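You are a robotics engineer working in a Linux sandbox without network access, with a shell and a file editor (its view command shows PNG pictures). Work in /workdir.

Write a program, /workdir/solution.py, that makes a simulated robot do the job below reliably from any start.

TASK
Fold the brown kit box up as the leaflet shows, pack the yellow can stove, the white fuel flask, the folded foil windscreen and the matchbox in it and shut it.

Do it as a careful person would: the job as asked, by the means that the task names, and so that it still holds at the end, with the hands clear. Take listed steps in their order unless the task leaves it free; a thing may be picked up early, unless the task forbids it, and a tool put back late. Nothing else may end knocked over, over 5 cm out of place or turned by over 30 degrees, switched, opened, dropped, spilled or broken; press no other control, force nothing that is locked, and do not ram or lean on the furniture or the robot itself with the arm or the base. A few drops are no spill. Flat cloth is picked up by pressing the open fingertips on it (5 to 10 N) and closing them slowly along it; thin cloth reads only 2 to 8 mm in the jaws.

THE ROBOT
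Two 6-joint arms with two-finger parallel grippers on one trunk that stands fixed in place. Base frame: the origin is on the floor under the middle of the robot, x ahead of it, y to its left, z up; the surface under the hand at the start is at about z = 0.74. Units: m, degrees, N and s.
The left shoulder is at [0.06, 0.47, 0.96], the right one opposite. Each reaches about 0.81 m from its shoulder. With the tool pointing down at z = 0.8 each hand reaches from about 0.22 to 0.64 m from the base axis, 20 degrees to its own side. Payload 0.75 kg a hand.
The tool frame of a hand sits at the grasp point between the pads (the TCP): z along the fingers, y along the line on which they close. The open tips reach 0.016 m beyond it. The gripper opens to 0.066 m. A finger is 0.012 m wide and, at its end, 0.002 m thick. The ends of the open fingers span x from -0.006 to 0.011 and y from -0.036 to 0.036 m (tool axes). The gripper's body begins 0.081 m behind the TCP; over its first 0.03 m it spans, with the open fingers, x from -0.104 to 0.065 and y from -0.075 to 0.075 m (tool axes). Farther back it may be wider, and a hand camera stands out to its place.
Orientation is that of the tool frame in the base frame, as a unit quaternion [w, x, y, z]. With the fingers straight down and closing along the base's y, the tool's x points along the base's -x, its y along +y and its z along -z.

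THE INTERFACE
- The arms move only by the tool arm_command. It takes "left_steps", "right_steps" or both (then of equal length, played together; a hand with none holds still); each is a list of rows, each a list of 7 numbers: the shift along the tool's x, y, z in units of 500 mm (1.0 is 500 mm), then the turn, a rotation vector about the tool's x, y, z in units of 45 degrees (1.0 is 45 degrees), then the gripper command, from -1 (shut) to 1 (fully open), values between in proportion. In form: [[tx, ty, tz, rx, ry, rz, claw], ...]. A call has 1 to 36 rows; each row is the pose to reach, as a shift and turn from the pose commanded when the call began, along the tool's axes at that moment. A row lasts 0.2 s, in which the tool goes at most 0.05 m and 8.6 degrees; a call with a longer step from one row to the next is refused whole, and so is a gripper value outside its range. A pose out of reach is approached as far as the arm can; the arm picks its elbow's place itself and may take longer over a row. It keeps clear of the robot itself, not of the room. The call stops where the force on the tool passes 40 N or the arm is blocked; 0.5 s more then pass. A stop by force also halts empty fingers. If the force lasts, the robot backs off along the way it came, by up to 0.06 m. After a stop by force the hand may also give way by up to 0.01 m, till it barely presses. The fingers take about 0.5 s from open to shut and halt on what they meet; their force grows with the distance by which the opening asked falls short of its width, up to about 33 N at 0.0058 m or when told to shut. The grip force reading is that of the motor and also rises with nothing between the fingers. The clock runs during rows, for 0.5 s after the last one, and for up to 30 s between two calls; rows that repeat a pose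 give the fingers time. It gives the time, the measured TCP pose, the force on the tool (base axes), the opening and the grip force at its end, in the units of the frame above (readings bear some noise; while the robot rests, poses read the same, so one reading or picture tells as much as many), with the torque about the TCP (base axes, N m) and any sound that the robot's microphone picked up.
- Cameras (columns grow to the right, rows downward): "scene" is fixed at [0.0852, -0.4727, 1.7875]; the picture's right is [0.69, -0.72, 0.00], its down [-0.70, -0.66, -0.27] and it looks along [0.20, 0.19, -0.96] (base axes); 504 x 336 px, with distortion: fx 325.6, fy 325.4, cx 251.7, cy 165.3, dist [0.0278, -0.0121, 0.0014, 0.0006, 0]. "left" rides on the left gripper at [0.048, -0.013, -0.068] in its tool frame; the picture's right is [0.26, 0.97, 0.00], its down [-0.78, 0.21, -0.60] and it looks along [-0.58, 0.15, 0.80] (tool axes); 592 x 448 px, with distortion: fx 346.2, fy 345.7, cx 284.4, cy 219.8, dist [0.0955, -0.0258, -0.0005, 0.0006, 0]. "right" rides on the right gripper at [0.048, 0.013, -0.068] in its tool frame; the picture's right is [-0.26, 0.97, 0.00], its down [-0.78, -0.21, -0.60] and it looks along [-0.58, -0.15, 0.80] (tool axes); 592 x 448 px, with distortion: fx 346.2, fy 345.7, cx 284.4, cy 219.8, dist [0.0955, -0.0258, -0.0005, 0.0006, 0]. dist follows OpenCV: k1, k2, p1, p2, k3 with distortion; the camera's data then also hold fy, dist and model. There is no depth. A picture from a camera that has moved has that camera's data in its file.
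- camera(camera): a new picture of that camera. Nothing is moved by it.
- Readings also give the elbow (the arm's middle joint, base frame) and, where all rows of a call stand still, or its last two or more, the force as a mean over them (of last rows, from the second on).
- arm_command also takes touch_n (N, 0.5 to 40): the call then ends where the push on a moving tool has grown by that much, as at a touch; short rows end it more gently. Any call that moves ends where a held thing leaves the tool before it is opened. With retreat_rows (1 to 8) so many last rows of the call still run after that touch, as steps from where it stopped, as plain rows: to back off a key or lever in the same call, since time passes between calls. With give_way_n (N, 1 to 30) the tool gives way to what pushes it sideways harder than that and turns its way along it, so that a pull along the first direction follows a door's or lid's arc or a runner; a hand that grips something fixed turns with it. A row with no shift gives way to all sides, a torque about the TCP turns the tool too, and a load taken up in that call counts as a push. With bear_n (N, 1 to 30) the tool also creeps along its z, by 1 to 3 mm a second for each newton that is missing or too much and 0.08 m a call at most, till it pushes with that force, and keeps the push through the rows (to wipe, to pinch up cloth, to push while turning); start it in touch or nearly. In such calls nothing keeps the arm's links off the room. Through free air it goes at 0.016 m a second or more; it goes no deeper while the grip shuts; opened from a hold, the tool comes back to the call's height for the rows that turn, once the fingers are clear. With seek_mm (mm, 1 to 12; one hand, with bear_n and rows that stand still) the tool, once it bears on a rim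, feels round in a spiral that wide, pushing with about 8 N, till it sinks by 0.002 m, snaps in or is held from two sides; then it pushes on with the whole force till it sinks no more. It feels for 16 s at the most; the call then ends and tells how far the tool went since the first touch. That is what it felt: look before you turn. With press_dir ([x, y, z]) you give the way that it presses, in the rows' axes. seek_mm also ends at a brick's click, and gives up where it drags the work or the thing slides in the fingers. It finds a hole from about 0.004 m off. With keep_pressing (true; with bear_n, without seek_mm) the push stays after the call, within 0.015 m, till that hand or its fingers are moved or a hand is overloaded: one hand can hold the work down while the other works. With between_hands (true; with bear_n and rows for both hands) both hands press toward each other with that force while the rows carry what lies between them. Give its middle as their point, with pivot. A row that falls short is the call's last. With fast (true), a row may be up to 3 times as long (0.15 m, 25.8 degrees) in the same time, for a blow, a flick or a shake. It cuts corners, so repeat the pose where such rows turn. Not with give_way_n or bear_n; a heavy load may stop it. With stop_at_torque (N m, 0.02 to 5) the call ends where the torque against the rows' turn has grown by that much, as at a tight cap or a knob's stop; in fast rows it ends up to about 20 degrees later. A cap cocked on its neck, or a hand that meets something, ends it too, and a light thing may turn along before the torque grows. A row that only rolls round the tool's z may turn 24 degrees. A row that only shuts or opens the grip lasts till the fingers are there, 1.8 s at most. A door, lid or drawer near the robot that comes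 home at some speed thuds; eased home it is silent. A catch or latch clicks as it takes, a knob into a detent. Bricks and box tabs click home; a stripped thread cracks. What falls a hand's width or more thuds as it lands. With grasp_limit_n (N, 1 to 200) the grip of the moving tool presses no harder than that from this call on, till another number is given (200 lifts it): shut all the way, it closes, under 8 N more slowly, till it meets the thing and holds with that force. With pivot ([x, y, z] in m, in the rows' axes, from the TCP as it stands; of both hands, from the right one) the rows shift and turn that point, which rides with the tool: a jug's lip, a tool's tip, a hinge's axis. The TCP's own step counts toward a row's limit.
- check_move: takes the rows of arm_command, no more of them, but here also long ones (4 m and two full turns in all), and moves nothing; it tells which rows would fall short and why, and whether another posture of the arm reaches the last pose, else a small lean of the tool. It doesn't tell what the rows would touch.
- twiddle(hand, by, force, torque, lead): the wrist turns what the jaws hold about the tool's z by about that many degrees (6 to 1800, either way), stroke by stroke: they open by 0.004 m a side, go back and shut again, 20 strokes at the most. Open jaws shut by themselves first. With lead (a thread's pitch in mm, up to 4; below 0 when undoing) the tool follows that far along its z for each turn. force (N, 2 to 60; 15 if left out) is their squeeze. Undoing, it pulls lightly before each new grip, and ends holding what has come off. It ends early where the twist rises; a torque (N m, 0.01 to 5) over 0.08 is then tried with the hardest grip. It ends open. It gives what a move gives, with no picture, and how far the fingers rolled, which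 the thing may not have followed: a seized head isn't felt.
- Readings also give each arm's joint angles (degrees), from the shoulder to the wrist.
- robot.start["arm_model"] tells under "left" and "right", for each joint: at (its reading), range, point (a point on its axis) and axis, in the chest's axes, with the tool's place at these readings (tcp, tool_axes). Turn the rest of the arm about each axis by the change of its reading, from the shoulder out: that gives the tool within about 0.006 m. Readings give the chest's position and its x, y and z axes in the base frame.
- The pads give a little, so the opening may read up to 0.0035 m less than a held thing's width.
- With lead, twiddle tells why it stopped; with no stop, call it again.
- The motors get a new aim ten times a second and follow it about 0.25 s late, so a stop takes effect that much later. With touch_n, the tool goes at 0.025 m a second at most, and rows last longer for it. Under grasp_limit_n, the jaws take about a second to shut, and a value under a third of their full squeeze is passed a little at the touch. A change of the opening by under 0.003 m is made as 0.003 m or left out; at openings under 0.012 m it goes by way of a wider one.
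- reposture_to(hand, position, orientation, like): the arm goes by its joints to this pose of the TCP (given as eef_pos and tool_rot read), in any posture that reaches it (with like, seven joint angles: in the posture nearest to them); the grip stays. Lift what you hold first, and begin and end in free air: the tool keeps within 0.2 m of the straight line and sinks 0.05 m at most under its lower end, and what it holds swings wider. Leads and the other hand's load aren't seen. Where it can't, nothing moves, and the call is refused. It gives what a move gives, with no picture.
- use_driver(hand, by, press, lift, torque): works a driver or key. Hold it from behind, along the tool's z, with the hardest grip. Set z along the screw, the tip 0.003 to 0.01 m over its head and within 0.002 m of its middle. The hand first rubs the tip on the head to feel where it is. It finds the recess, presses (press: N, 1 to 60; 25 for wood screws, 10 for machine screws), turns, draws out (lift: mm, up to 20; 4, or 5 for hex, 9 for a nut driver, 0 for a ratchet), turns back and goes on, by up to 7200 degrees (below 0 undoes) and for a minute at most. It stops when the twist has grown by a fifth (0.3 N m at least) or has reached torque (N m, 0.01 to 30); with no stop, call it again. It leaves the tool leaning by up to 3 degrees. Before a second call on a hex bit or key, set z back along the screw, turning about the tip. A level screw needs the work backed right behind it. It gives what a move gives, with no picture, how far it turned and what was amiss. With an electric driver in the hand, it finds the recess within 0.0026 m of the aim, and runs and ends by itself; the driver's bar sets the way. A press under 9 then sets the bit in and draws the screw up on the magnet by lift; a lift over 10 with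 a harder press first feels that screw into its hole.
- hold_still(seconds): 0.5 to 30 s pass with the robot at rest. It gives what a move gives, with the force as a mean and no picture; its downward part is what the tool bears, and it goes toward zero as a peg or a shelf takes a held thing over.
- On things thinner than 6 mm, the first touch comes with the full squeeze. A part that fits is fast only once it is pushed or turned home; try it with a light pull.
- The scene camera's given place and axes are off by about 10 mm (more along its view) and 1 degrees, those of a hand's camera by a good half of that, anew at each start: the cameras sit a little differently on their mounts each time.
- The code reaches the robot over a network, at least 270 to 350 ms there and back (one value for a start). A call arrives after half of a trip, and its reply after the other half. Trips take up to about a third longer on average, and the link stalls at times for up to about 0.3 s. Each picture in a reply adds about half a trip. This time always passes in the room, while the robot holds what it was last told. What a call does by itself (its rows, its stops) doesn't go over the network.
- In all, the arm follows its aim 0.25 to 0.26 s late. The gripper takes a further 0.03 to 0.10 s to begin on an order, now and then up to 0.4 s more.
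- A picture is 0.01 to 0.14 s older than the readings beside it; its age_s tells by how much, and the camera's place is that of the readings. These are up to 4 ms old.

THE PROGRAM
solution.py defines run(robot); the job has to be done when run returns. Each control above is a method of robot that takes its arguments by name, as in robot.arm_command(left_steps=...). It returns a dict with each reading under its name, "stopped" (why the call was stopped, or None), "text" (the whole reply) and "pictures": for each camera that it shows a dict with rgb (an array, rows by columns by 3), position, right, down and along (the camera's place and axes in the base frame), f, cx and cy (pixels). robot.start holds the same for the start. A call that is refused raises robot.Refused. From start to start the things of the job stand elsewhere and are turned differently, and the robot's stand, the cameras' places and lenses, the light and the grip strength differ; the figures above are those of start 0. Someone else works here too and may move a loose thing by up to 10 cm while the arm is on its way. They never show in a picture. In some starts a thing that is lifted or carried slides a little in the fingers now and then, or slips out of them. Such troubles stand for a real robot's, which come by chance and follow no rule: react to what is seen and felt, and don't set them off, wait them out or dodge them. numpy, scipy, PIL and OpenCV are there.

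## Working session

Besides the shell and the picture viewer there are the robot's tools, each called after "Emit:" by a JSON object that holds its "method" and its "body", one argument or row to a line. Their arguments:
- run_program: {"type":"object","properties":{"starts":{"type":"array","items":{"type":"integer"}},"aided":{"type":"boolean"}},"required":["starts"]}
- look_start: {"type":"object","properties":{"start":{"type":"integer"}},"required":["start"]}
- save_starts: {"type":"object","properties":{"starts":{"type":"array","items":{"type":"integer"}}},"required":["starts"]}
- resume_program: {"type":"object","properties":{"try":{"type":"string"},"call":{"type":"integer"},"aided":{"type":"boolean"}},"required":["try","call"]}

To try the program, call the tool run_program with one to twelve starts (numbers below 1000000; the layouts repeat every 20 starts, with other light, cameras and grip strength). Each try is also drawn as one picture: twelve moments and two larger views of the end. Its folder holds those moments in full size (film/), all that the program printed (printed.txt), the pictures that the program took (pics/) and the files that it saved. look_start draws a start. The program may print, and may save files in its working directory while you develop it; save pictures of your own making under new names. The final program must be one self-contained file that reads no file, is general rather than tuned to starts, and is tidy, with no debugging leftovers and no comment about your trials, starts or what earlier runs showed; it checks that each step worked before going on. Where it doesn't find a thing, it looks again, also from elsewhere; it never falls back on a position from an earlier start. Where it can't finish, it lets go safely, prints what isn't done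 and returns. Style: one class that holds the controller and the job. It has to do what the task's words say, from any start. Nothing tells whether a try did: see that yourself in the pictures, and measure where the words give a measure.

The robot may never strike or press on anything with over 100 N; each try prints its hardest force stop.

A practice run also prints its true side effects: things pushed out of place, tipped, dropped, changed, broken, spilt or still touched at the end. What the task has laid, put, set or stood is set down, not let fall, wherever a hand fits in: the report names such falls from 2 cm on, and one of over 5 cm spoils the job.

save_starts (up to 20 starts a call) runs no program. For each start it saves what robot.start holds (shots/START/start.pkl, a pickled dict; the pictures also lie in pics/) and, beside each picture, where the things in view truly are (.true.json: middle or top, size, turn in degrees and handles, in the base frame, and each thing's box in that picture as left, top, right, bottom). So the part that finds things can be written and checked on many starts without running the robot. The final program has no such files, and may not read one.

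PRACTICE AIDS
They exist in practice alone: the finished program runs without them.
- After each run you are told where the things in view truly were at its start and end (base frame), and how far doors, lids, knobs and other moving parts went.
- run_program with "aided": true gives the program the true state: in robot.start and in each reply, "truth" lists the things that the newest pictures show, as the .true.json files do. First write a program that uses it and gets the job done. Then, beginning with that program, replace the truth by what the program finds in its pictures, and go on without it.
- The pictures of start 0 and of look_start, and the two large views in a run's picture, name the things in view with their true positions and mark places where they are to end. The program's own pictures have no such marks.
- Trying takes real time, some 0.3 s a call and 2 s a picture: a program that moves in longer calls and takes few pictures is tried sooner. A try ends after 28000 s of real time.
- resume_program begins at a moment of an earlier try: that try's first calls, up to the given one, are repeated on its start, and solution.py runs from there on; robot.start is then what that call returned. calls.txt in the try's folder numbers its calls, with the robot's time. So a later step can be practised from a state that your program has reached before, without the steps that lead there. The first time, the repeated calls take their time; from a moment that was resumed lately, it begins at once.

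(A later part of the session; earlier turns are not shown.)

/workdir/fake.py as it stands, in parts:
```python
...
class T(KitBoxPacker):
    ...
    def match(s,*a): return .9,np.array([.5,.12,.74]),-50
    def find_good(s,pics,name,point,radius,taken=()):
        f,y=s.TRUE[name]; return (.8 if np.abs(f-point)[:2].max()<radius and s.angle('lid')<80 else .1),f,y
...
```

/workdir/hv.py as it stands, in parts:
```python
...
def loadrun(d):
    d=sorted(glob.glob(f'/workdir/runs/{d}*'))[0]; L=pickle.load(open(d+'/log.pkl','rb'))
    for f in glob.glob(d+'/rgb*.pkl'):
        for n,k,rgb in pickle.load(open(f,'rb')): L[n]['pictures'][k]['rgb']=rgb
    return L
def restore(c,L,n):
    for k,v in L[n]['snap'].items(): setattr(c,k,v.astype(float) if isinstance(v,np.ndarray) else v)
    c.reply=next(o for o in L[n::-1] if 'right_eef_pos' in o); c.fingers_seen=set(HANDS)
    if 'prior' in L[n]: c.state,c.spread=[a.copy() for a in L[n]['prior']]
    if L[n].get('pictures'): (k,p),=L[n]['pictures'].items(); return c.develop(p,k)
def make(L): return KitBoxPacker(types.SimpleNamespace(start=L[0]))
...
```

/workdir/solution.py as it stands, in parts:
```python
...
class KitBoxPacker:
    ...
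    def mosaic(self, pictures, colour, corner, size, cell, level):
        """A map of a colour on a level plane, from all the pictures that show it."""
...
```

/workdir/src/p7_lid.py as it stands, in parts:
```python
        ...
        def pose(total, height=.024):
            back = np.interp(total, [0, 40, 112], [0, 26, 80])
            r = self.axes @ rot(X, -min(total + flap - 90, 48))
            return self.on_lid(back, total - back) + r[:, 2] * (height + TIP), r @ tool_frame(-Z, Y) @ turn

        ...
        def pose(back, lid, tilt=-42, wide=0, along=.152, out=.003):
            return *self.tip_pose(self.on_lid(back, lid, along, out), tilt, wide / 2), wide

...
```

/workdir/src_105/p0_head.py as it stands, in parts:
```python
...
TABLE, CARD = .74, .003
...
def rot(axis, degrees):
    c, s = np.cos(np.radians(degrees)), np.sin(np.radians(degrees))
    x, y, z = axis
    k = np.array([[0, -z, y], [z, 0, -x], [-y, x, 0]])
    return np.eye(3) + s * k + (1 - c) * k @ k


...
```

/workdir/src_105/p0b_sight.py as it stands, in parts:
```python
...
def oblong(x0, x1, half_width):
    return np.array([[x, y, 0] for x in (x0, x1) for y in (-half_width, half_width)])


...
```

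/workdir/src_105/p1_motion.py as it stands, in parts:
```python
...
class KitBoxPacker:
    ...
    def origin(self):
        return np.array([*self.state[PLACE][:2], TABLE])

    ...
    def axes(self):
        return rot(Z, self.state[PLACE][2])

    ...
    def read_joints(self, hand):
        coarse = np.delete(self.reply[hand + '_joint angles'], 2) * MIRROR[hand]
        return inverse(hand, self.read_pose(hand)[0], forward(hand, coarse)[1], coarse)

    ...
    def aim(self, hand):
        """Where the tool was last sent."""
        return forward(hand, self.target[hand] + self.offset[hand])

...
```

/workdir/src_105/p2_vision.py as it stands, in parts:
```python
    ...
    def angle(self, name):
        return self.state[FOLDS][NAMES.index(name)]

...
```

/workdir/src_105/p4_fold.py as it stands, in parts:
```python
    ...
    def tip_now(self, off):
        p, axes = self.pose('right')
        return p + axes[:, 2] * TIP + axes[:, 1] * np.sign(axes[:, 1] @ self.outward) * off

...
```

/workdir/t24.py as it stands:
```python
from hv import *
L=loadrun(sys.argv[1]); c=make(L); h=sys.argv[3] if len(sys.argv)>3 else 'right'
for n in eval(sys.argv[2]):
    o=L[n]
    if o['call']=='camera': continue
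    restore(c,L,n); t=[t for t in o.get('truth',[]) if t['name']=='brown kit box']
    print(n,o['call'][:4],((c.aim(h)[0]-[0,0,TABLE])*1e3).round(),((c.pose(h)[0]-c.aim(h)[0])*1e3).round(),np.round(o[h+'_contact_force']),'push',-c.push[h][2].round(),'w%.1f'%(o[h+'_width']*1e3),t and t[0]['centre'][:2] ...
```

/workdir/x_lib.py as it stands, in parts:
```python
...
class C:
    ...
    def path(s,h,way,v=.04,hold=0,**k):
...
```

```bash
cd /workdir && cat > t32.py <<'E'
from hv import *
SH={'front wall':'F','wall top':'T','inner wall':'I','right side':'SR','left side':'SL','right front ear':'eR','left front ear':'eL'}
L=loadrun(sys.argv[1]); c=make(L); h='right'
for n in eval(sys.argv[2]):
    o=L[n]
    if o['call']=='camera': continue
    restore(c,L,n); T={t['name'][14:]:t for t in o.get('truth',[]) if t['name'].startswith('brown')}; c.outward=c.axes[:,1]; w=o['right_width']
    f=lambda p:((p-c.origin)@c.axes*1e3)[1:].round()
    print(n,'in',f(c.tip_now(-w/2)),'out',f(c.tip_now(w/2)),'t%.0f'%np.degrees(np.arcsin(c.pose(h)[1][:,2]@c.outward)),'e',((c.pose(h)[0]-c.aim(h)[0])*1e3).round(),np.round(o[h+'_contact_force']),'P%.0f'%-c.push[h][2],'w%.1f/%.0f'%(w*1e3,o['right_finger_force']),'dy%.0f'%((T['']['centre'][1]-c.origin[1]+c.gauge[1])*1e3) if '' in T else '',' '.join(f"{v}{T[k]['now']:.0f}" for k,v in SH.items() if k in T),'est%.0f'%c.angle('front wall'),(o['stopped'] or '')[30:50])
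E
python3 t32.py 105_start171 '[*range(485,494),*range(520,530),*range(577,590),*range(621,629)]';  python3 t32.py 105_start169 '[*range(480,488),*range(511,521)]'
```

```text
485 in [ 82. 102.] out [148. 102.] t-0 e [-4.  1. -2.] [-8. -6.  1.] P-0 w65.9/0 dy-2 F44 T1 I92 SR84 SL87 eR82 eL84 est44 
486 in [80.  2.] out [146.   2.] t-0 e [-6. -1. -4.] [-2. -0.  2.] P-0 w65.9/0 dy-2 F44 T1 I92 SR84 SL87 eR82 eL84 est44 
487 in [71.  1.] out [136.  -0.] t-1 e [-3. -2. -6.] [ 8.  7. -5.] P-0 w65.9/0 dy-2 F44 T1 I92 SR84 SL86 eR82 eL84 est44 
488 in [70.  1.] out [136.  -0.] t-1 e [-4. -3. -7.] [ 8.  6. -4.] P-0 w65.9/0 dy-2 F44 T1 I92 SR84 SL86 eR82 eL84 est44 
489 in [70.  1.] out [136.  -0.] t-1 e [-3. -3. -3.] [-2. -0. 11.] P4 w65.9/0 dy-3 F44 T1 I92 SR84 SL86 eR82 eL84 est44 
490 in [70.  0.] out [136.  -0.] t-1 e [-3. -3. -0.] [-1.  1. 25.] P14 w65.9/0 dy-3 F44 T1 I92 SR84 SL86 eR82 eL84 est44 
491 in [74.  2.] out [111.  23.] t29 e [-4. -1. -0.] [-3. -1.  1.] P18 w42.2/26 dy-6 F89 T3 I97 SR83 SL85 eR89 eL89 est44 : the held thing lef
492 in [73.  2.] out [110.  22.] t29 e [-3. -2. -1.] [-0.  4. 13.] P18 w41.6/24 dy-17 F80 T2 I105 SR83 SL85 eR88 eL88 est44 
493 in [70. -1.] out [106.  18.] t28 e [-5. -5. -4.] [-1.  0. 11.] P18 w41.0/0 dy-26 F76 T1 I94 SR83 SL84 eR87 eL87 est44 
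520 in [-220.  203.] out [-154.  203.] t-0 e [-1.  2. -0.] [7. 1. 1.] P-0 w65.9/0 dy-1 I93 SR85 SL87 est59 
521 in [-220.  203.] out [-155.  203.] t-0 e [-2.  2. -1.] [6. 0. 1.] P-0 w65.9/0 dy-1 F48 T2 I93 SR85 eR83 eL84 est59 
522 in [ 70. 101.] out [136. 101.] t-0 e [-1.  0. -2.] [-8. -6.  1.] P-0 w65.9/0 dy-1 F48 T2 I93 SR85 SL87 eR83 eL84 est59 
523 in [71.  3.] out [137.   2.] t-0 e [-3.  1. -3.] [1. 1. 3.] P-0 w65.9/0 dy-10 F38 T1 I93 SR85 SL86 eR82 eL84 est59 
524 in [62.  0.] out [128.  -0.] t-0 e [-2.  1. -6.] [ 8.  7. -3.] P-0 w65.9/0 dy-14 F41 T1 I93 SR85 SL86 eR82 eL84 est59 
525 in [60.  1.] out [126.  -0.] t-1 e [-2. -1. -7.] [ 6.  6. -4.] P-0 w65.9/0 dy-15 F42 T1 I93 SR85 SL86 eR82 eL84 est59 
526 in [60.  0.] out [126.  -0.] t-0 e [-1. -1. -3.] [ 3.  4. 13.] P4 w65.9/0 dy-15 F42 T1 I93 SR85 SL86 eR82 eL84 est59 
527 in [60.  0.] out [126.  -0.] t-1 e [-1. -1.  0.] [ 4.  3. 22.] P14 w65.9/0 dy-15 F42 T1 I93 SR85 SL86 eR82 eL84 est59 
528 in [60.  1.] out [108.  28.] t29 e [-2. -2. -1.] [ 3.  3. 20.] P18 w55.0/0 dy-15 F81 T1 I93 SR84 SL85 eR88 eL88 est59 
529 in [60.  1.] out [108.  28.] t29 e [-2. -2. -1.] [ 3.  2. 21.] P18 w55.0/0 dy-15 F81 T1 I93 SR84 SL85 eR88 eL88 est59 
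577 in [-222.  203.] out [-157.  204.] t0 e [ 1.  0. -0.] [ 8. -0.  0.] P-0 w65.6/0 dy-1 I85 SR89 SL89 est55 
578 in [-222.  203.] out [-157.  203.] t0 e [ 0.  0. -0.] [ 7. -0. -0.] P-0 w65.6/0 dy-1 F53 T35 I85 SR89 eR86 eL86 est55 
579 in [ 80. 100.] out [146. 100.] t0 e [-4.  7. -3.] [-7. -5. -0.] P-0 w65.6/0 dy-1 F53 T35 I85 SR89 SL89 eR86 eL86 est55 
580 in [75. 45.] out [141.  44.] t-0 e [-5.  2. 38.] [ 1. -0. -5.] P-0 w65.6/0 dy6 F52 T30 I90 SR89 SL89 eR87 eL87 est55  the force on the to
581 in [72. 20.] out [137.  22.] t1 e [ 6.  7. 15.] [-0.  1.  3.] P-0 w65.6/0 dy5 F52 T30 I90 SR89 SL89 eR87 eL87 est55 
582 in [71. 19.] out [136.  21.] t1 e [ 5.  6. 13.] [ 5.  4. -0.] P-0 w65.6/0 dy4 F52 T30 I90 SR89 SL89 eR87 eL87 est55 
583 in [69. 13.] out [135.  15.] t1 e [ 4.  4. 11.] [-1. -1.  4.] P4 w65.6/0 dy3 F52 T30 I90 SR89 SL89 eR87 eL87 est55 
584 in [65. 13.] out [130.  13.] t-0 e [-1.  0. -1.] [ 7.  6. -5.] P14 w65.6/0 dy-0 F52 T30 I90 SR89 SL89 eR86 eL87 est55 
585 in [60.  9.] out [126.   8.] t-1 e [-4. -4. -5.] [-0. -0.  2.] P28 w65.6/0 dy-4 F52 T30 I90 SR89 SL89 eR86 eL86 est55 
586 in [60.  9.] out [126.   8.] t-1 e [-4. -4. -6.] [ 1. -0.  4.] P28 w65.6/0 dy-4 F52 T30 I90 SR89 SL89 eR86 eL86 est55 
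587 in [60.  9.] out [126.   8.] t-1 e [-4. -4. -6.] [0. 0. 2.] P28 w65.6/0 dy-4 F52 T30 I90 SR89 SL89 eR86 eL86 est55 
588 in [62.  3.] out [106.  28.] t28 e [-5. -4. -7.] [ 7.  3. -4.] P18 w50.9/1 dy-34 F54 T31 I87 SR88 SL88 eR86 eL86 est55 
589 in [62.  4.] out [106.  28.] t28 e [-5. -4. -7.] [ 6.  4. -4.] P18 w50.9/0 dy-34 F54 T31 I87 SR88 SL88 eR86 eL86 est55 
621 in [ 75. 104.] out [141. 104.] t-0 e [ 1. -2.  1.] [-7. -6.  1.] P-0 w65.9/0 dy-2 F48 T38 I79 SR88 SL87 eR85 eL85 est51 
622 in [75.  4.] out [141.   4.] t-0 e [-0. -1. -2.] [1. 0. 3.] P-0 w65.9/0 dy-2 F48 T38 I79 SR88 SL87 eR85 eL85 est51 
623 in [66.  1.] out [132.   0.] t-1 e [-2. -1. -5.] [ 8.  7. -6.] P-0 w65.9/0 dy-2 F48 T38 I79 SR88 SL87 eR85 eL85 est51 
624 in [65.  1.] out [131.   0.] t-1 e [-3. -3. -6.] [ 8.  6. -5.] P-0 w65.9/0 dy-2 F48 T38 I79 SR88 SL87 eR85 eL85 est51 
625 in [65.  1.] out [131.  -0.] t-1 e [-3. -3. -3.] [-3. -0.  9.] P4 w65.9/0 dy-2 F48 T38 I79 SR88 SL87 eR85 eL85 est51 
626 in [65.  1.] out [130.  -0.] t-1 e [-2. -3.  0.] [-0.  2. 23.] P14 w65.9/0 dy-2 F48 T38 I79 SR88 SL87 eR85 eL85 est51 
627 in [65.  1.] out [109.  25.] t29 e [-3. -3. -1.] [-4. -0. 26.] P18 w49.9/6 dy-2 F91 T31 I83 SR86 SL86 eR100 eL101 est51 
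628 in [65.  1.] out [109.  25.] t29 e [-3. -3. -1.] [-3.  0. 26.] P18 w49.9/6 dy-2 F91 T31 I83 SR86 SL86 eR100 eL101 est51 
480 in [ 74. 101.] out [140. 101.] t-0 e [-1. -3. -3.] [-9. -7. -0.] P-0 w65.9/0 dy1 F50 T0 I88 SR79 SL80 eR82 eL82 est51 
481 in [74.  4.] out [140.   4.] t-0 e [-0. -3. -2.] [1. 1. 3.] P-0 w65.9/0 dy1 F50 T0 I88 SR79 SL80 eR82 eL82 est51 
482 in [66.  1.] out [132.   0.] t-1 e [-2. -1. -5.] [ 9.  9. -5.] P-0 w65.9/0 dy1 F50 T0 I88 SR79 SL80 eR82 eL82 est51 
483 in [65.  2.] out [131.   1.] t-1 e [-3. -2. -6.] [ 7.  6. -5.] P-0 w65.9/0 dy1 F50 T0 I88 SR79 SL80 eR82 eL82 est51 
484 in [66.  1.] out [131.   0.] t-1 e [-1. -2. -3.] [ 1.  2. 11.] P4 w65.9/0 dy1 F50 T0 I88 SR79 SL80 eR82 eL82 est51 
485 in [65.  1.] out [131.  -0.] t-1 e [-1. -2. -0.] [-7. -4. 22.] P14 w65.8/0 dy1 F50 T0 I88 SR79 SL80 eR82 eL82 est51 
486 in [65.  1.] out [108.  24.] t28 e [-2. -3. -2.] [ 0.  0. 21.] P18 w48.6/4 dy1 F93 T2 I87 SR78 SL80 eR104 eL108 est51 
487 in [65.  1.] out [108.  24.] t28 e [-2. -3. -2.] [-1.  2. 18.] P18 w48.3/4 dy1 F93 T2 I87 SR78 SL80 eR106 eL108 est51 
511 in [-223.  204.] out [-157.  204.] t0 e [3. 2. 1.] [9. 1. 1.] P-0 w65.9/0 dy2 SR81 SL86 est50 
512 in [-223.  204.] out [-157.  204.] t0 e [2. 2. 1.] [8. 1. 0.] P-0 w65.9/0 dy2 F53 T2 I93 SR81 eR82 eL85 est50 
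513 in [ 77. 104.] out [143. 103.] t-0 e [-2. -1.  0.] [-9. -6. -0.] P-0 w65.9/0 dy2 F53 T2 I93 SR81 SL86 eR82 eL85 est50 
514 in [77.  6.] out [143.   6.] t-0 e [-1.  0. -0.] [2. 2. 3.] P-0 w65.9/0 dy2 F53 T2 I93 SR81 SL86 eR82 eL85 est50 
515 in [68.  1.] out [134.   0.] t-0 e [-3. -0. -6.] [ 9.  7. -5.] P-0 w65.9/0 dy2 F53 T2 I93 SR81 SL86 eR82 eL85 est50 
516 in [66.  1.] out [132.   0.] t-1 e [-4. -2. -6.] [ 4.  4. -4.] P-0 w65.9/0 dy2 F53 T2 I93 SR81 SL86 eR82 eL85 est50 
517 in [67.  1.] out [132.  -0.] t-1 e [-3. -1. -3.] [-2.  0. 13.] P4 w65.9/0 dy2 F53 T2 I93 SR81 SL86 eR82 eL85 est50 
518 in [66.  1.] out [132.  -0.] t-1 e [-3. -2. -0.] [-4. -0. 23.] P14 w65.9/0 dy2 F53 T2 I93 SR81 SL86 eR82 eL85 est50 
519 in [66.  1.] out [109.  24.] t28 e [-4. -3. -2.] [-0.  2. 23.] P18 w48.2/2 dy2 F94 T5 I86 SR79 SL81 eR109 eL121 est50 
520 in [66.  1.] out [109.  24.] t28 e [-4. -3. -2.] [-1.  1. 23.] P18 w48.2/2 dy2 F94 T5 I86 SR79 SL80 eR110 eL118 est50 
```

```bash
cd /workdir && cat > t33.py <<'E'
from hv import *
N={'stove':'yellow can stove','flask':'white fuel flask','windscreen':'folded foil windscreen','matchbox':'matchbox'}
ims=[]
for r in sys.argv[1].split(','):
    L=loadrun(r); c=make(L)
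    for o in L:
        if 'hover' in o:
            pic=restore(c,L,o['n']); name=o['hover']; foot,yaw=c.goods[name]
            others=[c.goods[k][0] for k in c.goods if k!=name]
            t0=time.time(); s,f,y=c.find_good([pic],name,foot,.04,others)
            t=[t for t in o['truth'] if t['name']==N[name]]
            print(r,o['n'],pic['hand'][0],name,'%.2f'%s,'d',((f-foot)*1e3)[:2],(y-yaw+90)%180-90,'true',t and ((t[0]['centre']-foot)*1e3)[:2],'w%.0f'%(c.reply[pic['hand']+'_width']*1e3),'%.1fs'%(time.time()-t0))
            ims.append(cv2.resize(pic['rgb'][::-1,::-1],None,fx=.33,fy=.33))
while len(ims)%6: ims.append(ims[0]*0)
cv2.imwrite('v/a.png',np.vstack([np.hstack(ims[i:i+6]) for i in range(0,len(ims),6)])[...,::-1])
E
python3 t33.py 105_start171,105_start179,105_start169;  for d in runs/105*; do echo "== $d"; awk '/STEP pack/{f=1} /STEP close/{f=0} f' $d/out.txt | cut -c1-110 | grep -v '^V\|down\|set e' | awk '{printf "%s | ", $0} END{print ""}' | sed 's/ b\[[^]]*\][-0-9]*//g; s/[Fe]\[[^]]*\]//g; s/F~[0-9]* z-*[0-9]//g; s/  */ /g; s/0\././g' | cut -c1-2600; done
```

```text
105_start171 1029 l stove 0.73 d [0. 0.] 0 true [-1.   1.2] w66 0.0s
105_start171 1050 r stove 0.79 d [ 0.  -0.4] 67 true [-0.8  1.4] w66 0.0s
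105_start171 1071 l matchbox 0.66 d [0. 0.] 0 true [-1.6 -0.6] w54 0.1s
105_start171 1084 l matchbox 0.67 d [0.8 0.8] 0 true [-1.6 -0.4] w54 0.1s
105_start171 1097 l matchbox 0.67 d [-0.8  0. ] 0 true [-1.6 -0.6] w53 0.1s
105_start171 1110 l matchbox 0.66 d [0.8 0.8] 0 true [-0.6 -0.8] w55 0.1s
105_start171 1123 l matchbox 0.66 d [0.8 0.8] 0 true [-1. -0.] w54 0.1s
105_start171 1136 l matchbox 0.67 d [-0.8  0. ] 0 true [-1.8 -1. ] w53 0.1s
105_start171 1160 r matchbox 0.70 d [-0.8  0. ] 0 true [-1.8  0.2] w53 0.1s
105_start171 1178 l flask 0.86 d [ 1.2 -0.8] 0 true [-0.6  0.2] w63 0.2s
105_start171 1199 r flask 0.82 d [-1.2 -0.4] -2 true [-2.8  0.4] w62 0.2s
105_start171 1218 l windscreen 0.74 d [0.8 0.8] 0 true [-0.4  0.8] w57 0.1s
105_start171 1237 r windscreen 0.78 d [0. 0.] 0 true [-1.8  0.2] w60 0.1s
105_start179 880 l windscreen 0.79 d [ 0.  -0.8] 0 true [-1.8  2.6] w59 0.1s
105_start179 899 r windscreen 0.74 d [0.8 0.4] 0 true [-5.   3.8] w58 0.1s
105_start179 917 l flask 0.83 d [-0.8  0. ] 0 true [-2.8 -1. ] w66 0.2s
105_start179 939 r flask 0.81 d [0.  0.8] 0 true [-4.2  3.6] w66 0.2s
105_start179 957 l stove 0.77 d [-0.8  0. ] 0 true [-2.  -1.4] w66 0.0s
105_start179 980 r stove 0.78 d [-0.4  0.8] 7 true [-4.  4.] w66 0.0s
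105_start179 1000 l matchbox 0.68 d [-0.8 -0.8] 0 true [-1.6  1. ] w66 0.1s
105_start179 1024 r matchbox 0.79 d [0. 0.] 0 true [-5.  3.] w54 0.1s
105_start169 884 l stove 0.78 d [-0.8  0.4] 0 true [ 5.6 -6.2] w66 0.0s
105_start169 905 r stove 0.70 d [-1.2 -0.8] 37 true [ 3.4 -1. ] w66 0.0s
105_start169 924 l windscreen 0.65 d [-0.8  0. ] 0 true [ 3.  -2.4] w57 0.1s
105_start169 945 r windscreen 0.72 d [-0.8  0. ] 0 true [ 3.  -0.2] w57 0.1s
105_start169 961 l flask 0.76 d [-1.2  0. ] 0 true [ 4.  -2.6] w62 0.2s
105_start169 983 r flask 0.76 d [-0.8  0. ] 0 true [ 2.8 -0.4] w62 0.2s
105_start169 1001 l matchbox 0.62 d [-0.8  0. ] 2 true [ 4.6 -5.4] w66 0.1s
105_start169 1026 r matchbox 0.76 d [-0.8 -0.8] 0 true [ 2.8 -0.2] w54 0.1s
== runs/105_start169
#863 STEP pack w65.9/0 | G#875 stove .69 at .556,.231 e-2,4,42 | G#875 flask .75 at .513,.140 e-3,1,0 | G#875 matchbox .52 at .607,.165 e-6,2,2 | G#875 windscreen .32 at .447,.084 e-4,-0,2 | G#877 windscreen .65 at .449,.086 e-2,2,2 | G#879 stove .77 at .552,.233 e-6,6,42 | #886 gripped w56.3/8 | G#900 stove .74 at .318,.002 e-3,1,-87 | #908 gripped w57.0/8 | G#919 windscreen .68 at .448,.086 e-3,2,2 | #928 gripped w38.9/3 | G#941 windscreen .73 at .320,-.001 e-3,0,1 | #947 gripped w38.9/3 | G#958 flask .84 at .512,.142 e-4,3,0 | #963 gripped w45.6/5 | G#978 flask .79 at .319,.002 e-3,0,2 | #985 gripped w45.6/5 | G#996 matchbox .63 at .608,.168 e-5,5,2 | #1005 gripped w53.0/4 | G#1021 matchbox .80 at .319,-.025 e-3,0,2 | #1028 gripped w35.7/4 | G#1045 stove .58 at .399,-.429 e2,3,-66 | G#1045 flask .74 at .476,-.424 e2,4,0 | G#1045 matchbox .78 at .386,-.353 e0,2,0 | G#1045 windscreen .65 at .462,-.347 e0,3,0 | 
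== runs/105_start171
#1006 STEP pack w65.6/0 | G#1018 stove .58 at .386,.078 e3,-2,54 | G#1018 flask .74 at .446,.156 e3,-2,0 | G#1018 matchbox .47 at .346,.153 e4,-2,0 | G#1020 matchbox .66 at .346,.151 e4,-4,0 | G#1020 windscreen .44 at .522,.195 e4,-3,0 | G#1022 windscreen .71 at .520,.198 e2,0,0 | G#1024 stove .80 at .384,.079 e1,-1,54 | #1031 gripped w57.0/10 | G#1045 stove .78 at .319,-.098 e1,-1,-77 | #1052 gripped w56.3/10 | G#1063 matchbox .73 at .342,.152 e0,-3,0 | G#1066 matchbox .73 at .344,.156 e2,1,0 | #1075 gripped w47.4/3 | G#1079 matchbox .73 at .344,.154 e2,0,-1 | #1088 gripped w45.4/3 | G#1092 matchbox .73 at .344,.156 e2,1,0 | #1101 gripped w43.8/3 | G#1105 matchbox .73 at .344,.155 e1,1,-1 | #1114 gripped w5.2/3 | G#1118 matchbox .73 at .344,.154 e1,0,-1 | #1127 gripped w51.2/2 | G#1131 matchbox .71 at .345,.154 e2,1,-1 | #1140 gripped w35.8/4 | G#1155 matchbox .73 at .319,-.099 e2,-0,2 | #1162 gripped w35.8/4 | G#1173 flask .86 at .446,.155 e1,-0,-1 | #1181 gripped w45.4/9 | G#1194 flask .85 at .323,-.100 e3,-0,2 | #1202 gripped w45.4/9 | G#1213 windscreen .78 at .520,.195 e0,-1,-1 | #1220 gripped w39.0/3 | G#1232 windscreen .82 at .321,-.101 e2,-0,0 | #1239 gripped w38.7/3 | G#1253 stove .55 at .385,-.429 e3,0,23 | G#1253 flask .75 at .471,-.425 e3,-0,-1 | G#1253 matchbox .76 at .378,-.353 e3,-0,0 | G#1253 windscreen .76 at .461,-.351 e3,0,0 | 
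== runs/105_start179
#861 STEP pack w66.0/0 | G#873 stove .68 at .540,.257 e2,-2,-79 | G#873 flask .74 at .442,.249 e2,-2,1 | G#873 matchbox .62 at .511,.177 e1,-2,1 | G#873 windscreen .57 at .363,.274 e4,-5,1 | G#875 windscreen .78 at .361,.276 e2,-3,1 | #882 gripped w38.9/5 | G#894 windscreen .69 at .320,-.003 e5,-4,1 | #901 gripped w38.9/5 | G#912 flask .85 at .443,.252 e3,1,-1 | #919 gripped w45.5/7 | G#934 flask .84 at .323,-.004 e4,-4,1 | #941 gripped w45.5/7 | G#952 stove .77 at .540,.260 e2,1,-79 | #959 gripped w57.0/8 | G#975 stove .78 at .320,-.002 e4,-4,-87 | #983 gripped w56.8/8 | G#995 matchbox .78 at .512,.178 e2,-1,-1 | #1004 gripped w52.7/4 | G#1019 matchbox .82 at .322,-.000 e5,-3,-1 | #1028 gripped w35.9/3 | G#1043 stove .53 at .388,-.425 e4,-3,-61 | G#1043 flask .74 at .468,-.422 e5,-3,-1 | G#1043 matchbox .76 at .381,-.351 e4,-4,0 | G#1043 windscreen .65 at .461,-.346 e4,-3,-1 | 
```

View /workdir/v/a.png

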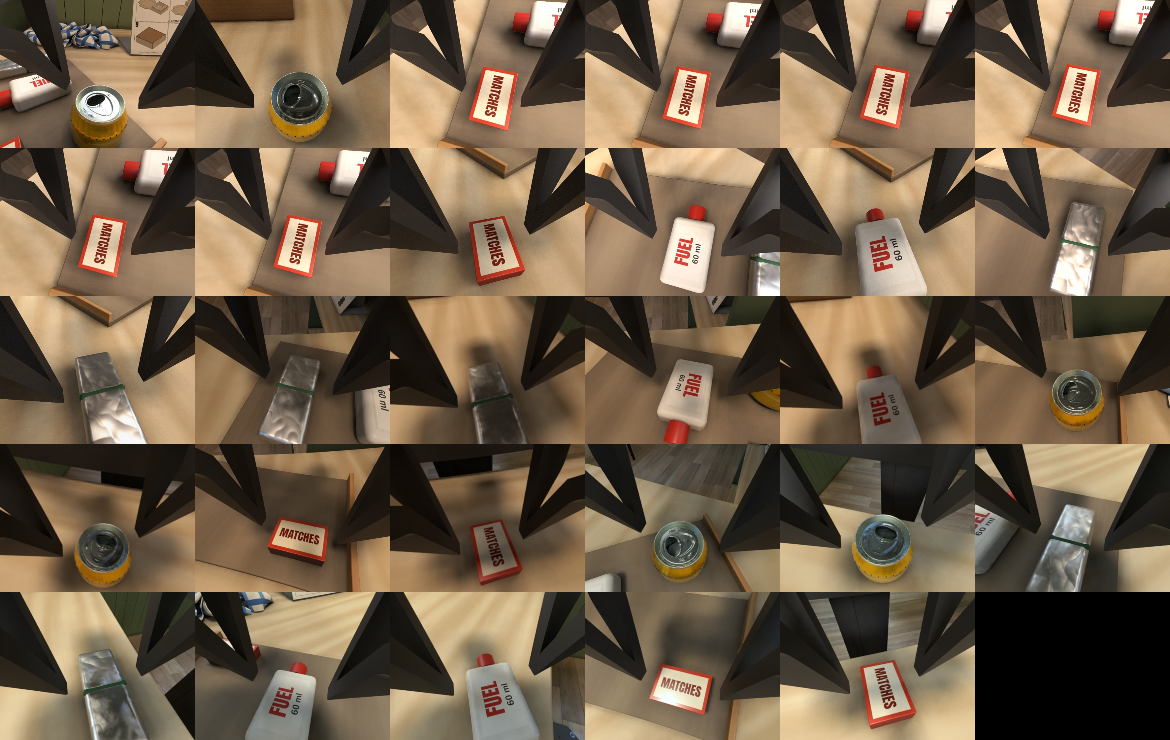

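```bash
cd /workdir && python3 t24.py 105_start171 'range(1067,1142)' left | cut -c1-75 | awk 'NR<=12 || (NR>=34 && NR<=46) || NR>=56'; python3 - <<'E'
import sys; sys.path.insert(0,'/workdir')
from hv import *
L=loadrun('105_start171'); c=make(L)
for n in (1074,1113): restore(c,L,n); print(c.pose('left')[1].round(2),c.read_joints('left'),c.trim['left'],c.goods['matchbox'])
print(c.state[:12])
E
```

```text
1067 arm_ [350. 159.  43.] [-1.  1. -3.] [ 2. -2.  4.] push -0.0 w53.8 [0.4
1068 arm_ [350. 159.  43.] [-1.  1. -3.] [-8.  6.  2.] push -0.0 w53.8 [0.4
1069 arm_ [350. 159.  43.] [-2.  1. -4.] [ 7. -6. -5.] push -0.0 w53.8 [0.4
1070 arm_ [350. 159.  43.] [-0.  1. -1.] [-1.  1. -4.] push -0.0 w53.8 [0.4
1072 arm_ [350. 159.  19.] [ 2. -1.  5.] [-6.  6.  7.] push -0.0 w53.8 [0.4
1073 arm_ [350. 159.  19.] [ 2. -1.  4.] [ 1.  0. 13.] push -0.0 w53.8 [0.4
1074 arm_ [350. 159.  19.] [ 2. -1.  4.] [-2.  3. 19.] push -0.0 w53.8 [0.4
1075 arm_ [350. 159.  19.] [1. 0. 4.] [ 2.  2. 20.] push -0.0 w47.4 [0.43, 
1076 arm_ [350. 159.  19.] [ 2. -2.  4.] [ 3.  0. 18.] push -0.0 w54.4 [0.4
1077 arm_ [350. 159. 105.] [ -2.   0. -10.] [-1.  1. -4.] push -0.0 w54.1 [
1078 arm_ [354. 161. 114.] [-2.  1. -4.] [-0.  0. -6.] push -0.0 w65.9 [0.4
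1080 arm_ [350. 158.  43.] [ 0.  1. -2.] [ 2. -1.  3.] push -0.0 w54.1 [0.4
1106 arm_ [350. 158.  43.] [-0.  1. -1.] [ 2. -0.  3.] push -0.0 w55.4 [0.4
1107 arm_ [350. 158.  43.] [-2.  1. -3.] [-4.  5.  1.] push -0.0 w55.4 [0.4
1108 arm_ [350. 158.  43.] [-0. -1. -0.] [-2.  3. -3.] push -0.0 w55.4 [0.4
1109 arm_ [350. 158.  43.] [-1. -2. -0.] [ 7. -7. -3.] push -0.0 w55.4 [0.4
1111 arm_ [350. 158.  19.] [-0. -1.  4.] [ 1.  0. 11.] push -0.0 w53.4 [0.4
1112 arm_ [350. 158.  19.] [-0. -1.  4.] [ 1.  1. 18.] push -0.0 w53.4 [0.4
1113 arm_ [350. 158.  19.] [-0. -1.  4.] [-4.  5. 22.] push -0.0 w53.4 [0.4
1114 arm_ [350. 158.  19.] [-0. -2.  4.] [-2.  4. 21.] push -0.0 w50.2 [0.4
1115 arm_ [350. 158.  19.] [ 1. -3.  4.] [-3.  4. 20.] push -0.0 w54.4 [0.4
1116 arm_ [350. 158. 105.] [  2.  -1. -10.] [-1.  1. -5.] push -0.0 w54.4 [
1117 arm_ [354. 160. 114.] [-1.  0. -5.] [-0.  1. -6.] push -0.0 w65.9 [0.4
1119 arm_ [351. 157.  43.] [-1. -0. -3.] [ 1. -0.  3.] push -0.0 w54.1 [0.4
1120 arm_ [351. 157.  43.] [-2.  0. -5.] [ 4. -6. -2.] push -0.0 w54.1 [0.4
1132 arm_ [351. 157.  43.] [ 1. -1. -2.] [ 2. -1.  3.] push -0.0 w52.8 [0.4
1133 arm_ [351. 157.  43.] [-1.  1. -4.] [ 7. -6. -3.] push -0.0 w52.8 [0.4
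1134 arm_ [351. 157.  43.] [-1.  1. -3.] [ 6. -6. -5.] push -0.0 w52.8 [0.4
1135 arm_ [351. 157.  43.] [0. 1. 1.] [ 8. -7. -5.] push -0.0 w52.8 [0.43, 
1137 arm_ [351. 157.  19.] [-2.  2.  4.] [-8.  6.  7.] push -0.0 w52.5 [0.4
1138 arm_ [351. 157.  19.] [-1.  0.  4.] [-7.  7. 14.] push -0.0 w53.1 [0.4
1139 arm_ [351. 157.  19.] [ 1. -1.  4.] [-10.  10.  20.] push -0.0 w53.4 [
1140 arm_ [351. 157.  19.] [ 2. -2.  4.] [-8. 10. 20.] push -0.0 w35.8 [0.4
1141 arm_ [351. 157. 105.] [ -1.   1. -11.] [ 0.  2. -5.] push -0.0 w35.8 [
[[-0.8 -0.5 -0.3]
 [-0.4  0.9 -0.2]
 [ 0.3 -0.  -0.9]] [-38.   37.9  95.7 -23.1  57.  -49.8] [ 0.   0.5  0.2  0.  -0.6  0.2] (array([0.3, 0.2, 0.7]), 28)
[[-0.8 -0.5 -0.3]
 [-0.4  0.9 -0.2]
 [ 0.3 -0.  -0.9]] [-38.3  37.9  95.8 -23.1  57.  -49.9] [-0.2  0.6 -0.1  0.4 -1.1 -0.2] (array([0.3, 0.2, 0.7]), 28)
[-0.3  0.3  0.   0.5 -0.9 -2.4  0.  -0.  -0.  -0.5 -0.4 -0.4]
```

```bash
cd /workdir && cat > t34.py <<'E'
from hv import *
ims=[]
for r in sys.argv[1].split(','):
    L=loadrun(r); c=make(L); T={}
    n0=int([l for l in open(glob.glob(f'runs/{r}')[0]+'/out.txt') if 'STEP pack' in l][0].split()[0][1:])
    ns=[o['n'] for o in L[n0:] if 'left' in (o.get('pictures') or {})][:4]
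    for o in L[:ns[-1]+1]:
        for t in o.get('truth') or []: T[t['name']]=t
    P=[restore(c,L,n) for n in ns]
    s,f,y=c.match(P,'board',np.array([.44,.1,TABLE]),.22,.005,range(0,180,4)); t=T['kit goods board']
    R=rot(Z,t['yaw'])
    print(r,'%.2f'%s,((f-t['centre'])@R*1e3)[:2],(y-t['yaw']+90)%180-90,t['size'],[((np.array(T[k]['centre'])-t['centre'])@R*1e3)[:2].round() for k in ('yellow can stove','white fuel flask','folded foil windscreen','matchbox')])
    m=c.mosaic(P,'dull',np.array(t['centre'][:2])-.25,200,.0025,.749); im=np.uint8(np.dstack([m]*3).clip(0,1)*255)
    for ff,yy,col in ((f,y,(255,0,0)),(np.array(t['centre']),t['yaw'],(0,255,0))):
        q=(oblong(-.085,.085,.14)[[0,1,3,2]]@rot(Z,yy).T+ff-t['centre'])[:,1::-1]/.0025+100; cv2.polylines(im,[np.int32(q)],True,col)
    ims.append(im)
while len(ims)%5: ims.append(ims[0]*0)
cv2.imwrite('v/a.png',np.vstack([np.hstack(ims[i:i+5]) for i in range(0,len(ims),5)])[...,::-1])
E
python3 t34.py 105_start171,105_start179,105_start169,104_start138,104_start145,103_start122,103_start136,102_start67,102_start32,102_start29
```

```text
105_start171 0.53 [ -1.6 -11.6] -2.0 [0.17, 0.28, 0.021] [array([-41.,  85.]), array([-0., -4.]), array([ -0., -89.]), array([45., 86.])]
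105_start179 0.66 [3.5 2.2] 1.0 [0.17, 0.28, 0.021] [array([-40.,  86.]), array([-1., -4.]), array([ -1., -90.]), array([45., 85.])]
105_start169 0.75 [-5.5 -1.9] 2.0 [0.17, 0.28, 0.021] [array([-41.,  84.]), array([-0., -5.]), array([  0., -90.]), array([44., 85.])]
104_start138 0.62 [ 1.5 -5.5] 0.0 [0.17, 0.28, 0.021] [array([-40.,  85.]), array([ 0., -6.]), array([ -0., -90.]), array([45., 85.])]
104_start145 0.58 [ 14.  -20.3] 0.0 [0.17, 0.28, 0.021] [array([-40.,  85.]), array([-1., -4.]), array([ -0., -90.]), array([45., 85.])]
103_start122 0.92 [-2.8 -4.3] -2.0 [0.17, 0.28, 0.021] [array([-40.,  86.]), array([-1., -5.]), array([ -1., -90.]), array([46., 85.])]
103_start136 0.81 [ 1.4 -4.9] 1.0 [0.17, 0.28, 0.021] [array([-41.,  85.]), array([-1., -5.]), array([ -0., -90.]), array([45., 85.])]
102_start67 0.72 [-6.1 -8.2] -2.0 [0.17, 0.28, 0.021] [array([-40.,  85.]), array([ 0., -5.]), array([  0., -90.]), array([45., 85.])]
102_start32 0.77 [-0.7 -1.2] 1.0 [0.17, 0.28, 0.021] [array([-40.,  84.]), array([-1., -5.]), array([ -1., -90.]), array([45., 84.])]
102_start29 0.47 [-8.1 -5. ] 2.0 [0.17, 0.28, 0.021] [array([-41.,  85.]), array([ 0., -4.]), array([  1., -89.]), array([44., 86.])]
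```

View /workdir/v/a.png

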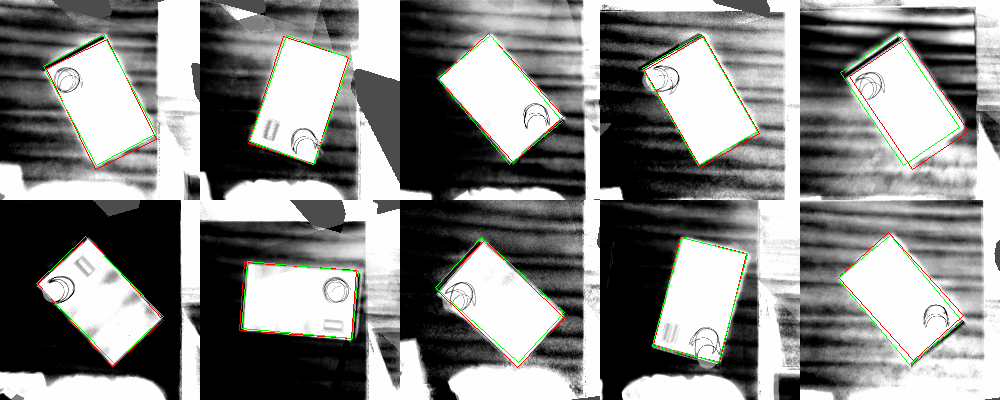

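```bash
cd /workdir && cat > t35.py <<'E'
from hv import *
import hv
D=[]
for r in sys.argv[1].split(','):
    L=loadrun(r); c=make(L); T={}
    n0=int([l for l in open(glob.glob(f'runs/{r}')[0]+'/out.txt') if 'STEP pack' in l][0].split()[0][1:])
    ns=[o['n'] for o in L[n0:] if 'left' in (o.get('pictures') or {})][:4]
    for o in L[:ns[-1]+1]:
        for t in o.get('truth') or []: T[t['name']]=t
    D.append((c,[restore(c,L,n) for n in ns],T['kit goods board']))
for a,b,k in ((-.1,-.18,.2),(-.12,-.26,.2),(-.15,-.3,.2),(-.1,-.35,.2),(-.15,-.35,.3),(-.08,-.2,.1)):
    hv.colour_map=lambda col,light,red,yellow: np.maximum(np.clip((yellow+k*light-a)/(b-a),0,1),np.clip((red+yellow-.3)/.3,0,1))
    out=[]
    for c,P,t in D:
        s,f,y=c.match(P,'board',np.array([.44,.1,TABLE]),.22,.005,range(0,180,4))
        out.append('%.2f/%.0f/%.0f'%(s,np.linalg.norm((f-t['centre'])[:2])*1e3,(y-t['yaw']+90)%180-90))
    print(a,b,k,*out)
E
python3 t35.py 105_start171,105_start179,105_start169,104_start138,104_start145,103_start122,103_start136,102_start67,102_start32,102_start29
```

```text
-0.1 -0.18 0.2 0.53/12/-2 0.66/4/1 0.75/6/2 0.62/6/0 0.58/25/0 0.92/5/-2 0.81/5/1 0.72/10/-2 0.77/1/1 0.47/9/2
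-0.12 -0.26 0.2 0.72/12/-2 0.75/4/1 0.78/6/2 0.77/4/0 0.70/20/0 0.65/5/-2 0.73/5/1 0.71/10/-2 0.78/1/1 0.73/5/2
-0.15 -0.3 0.2 0.72/1/-2 0.69/4/1 0.66/6/2 0.71/4/0 0.68/19/0 0.47/4/-2 0.61/5/1 0.60/10/2 0.65/4/1 0.77/5/2
-0.1 -0.35 0.2 0.55/12/-2 0.60/4/1 0.56/6/2 0.56/6/0 0.54/20/0 0.49/5/-2 0.55/5/1 0.52/10/2 0.57/4/1 0.60/5/2
-0.15 -0.35 0.3 0.69/1/-2 0.71/4/1 0.67/6/2 0.70/4/0 0.64/20/0 0.54/5/-2 0.64/5/1 0.63/6/-2 0.67/1/1 0.71/5/2
-0.08 -0.2 0.1 0.63/12/-2 0.68/4/1 0.69/6/2 0.65/4/0 0.65/19/0 0.68/5/-2 0.70/5/1 0.67/10/2 0.73/1/1 0.62/4/2
```

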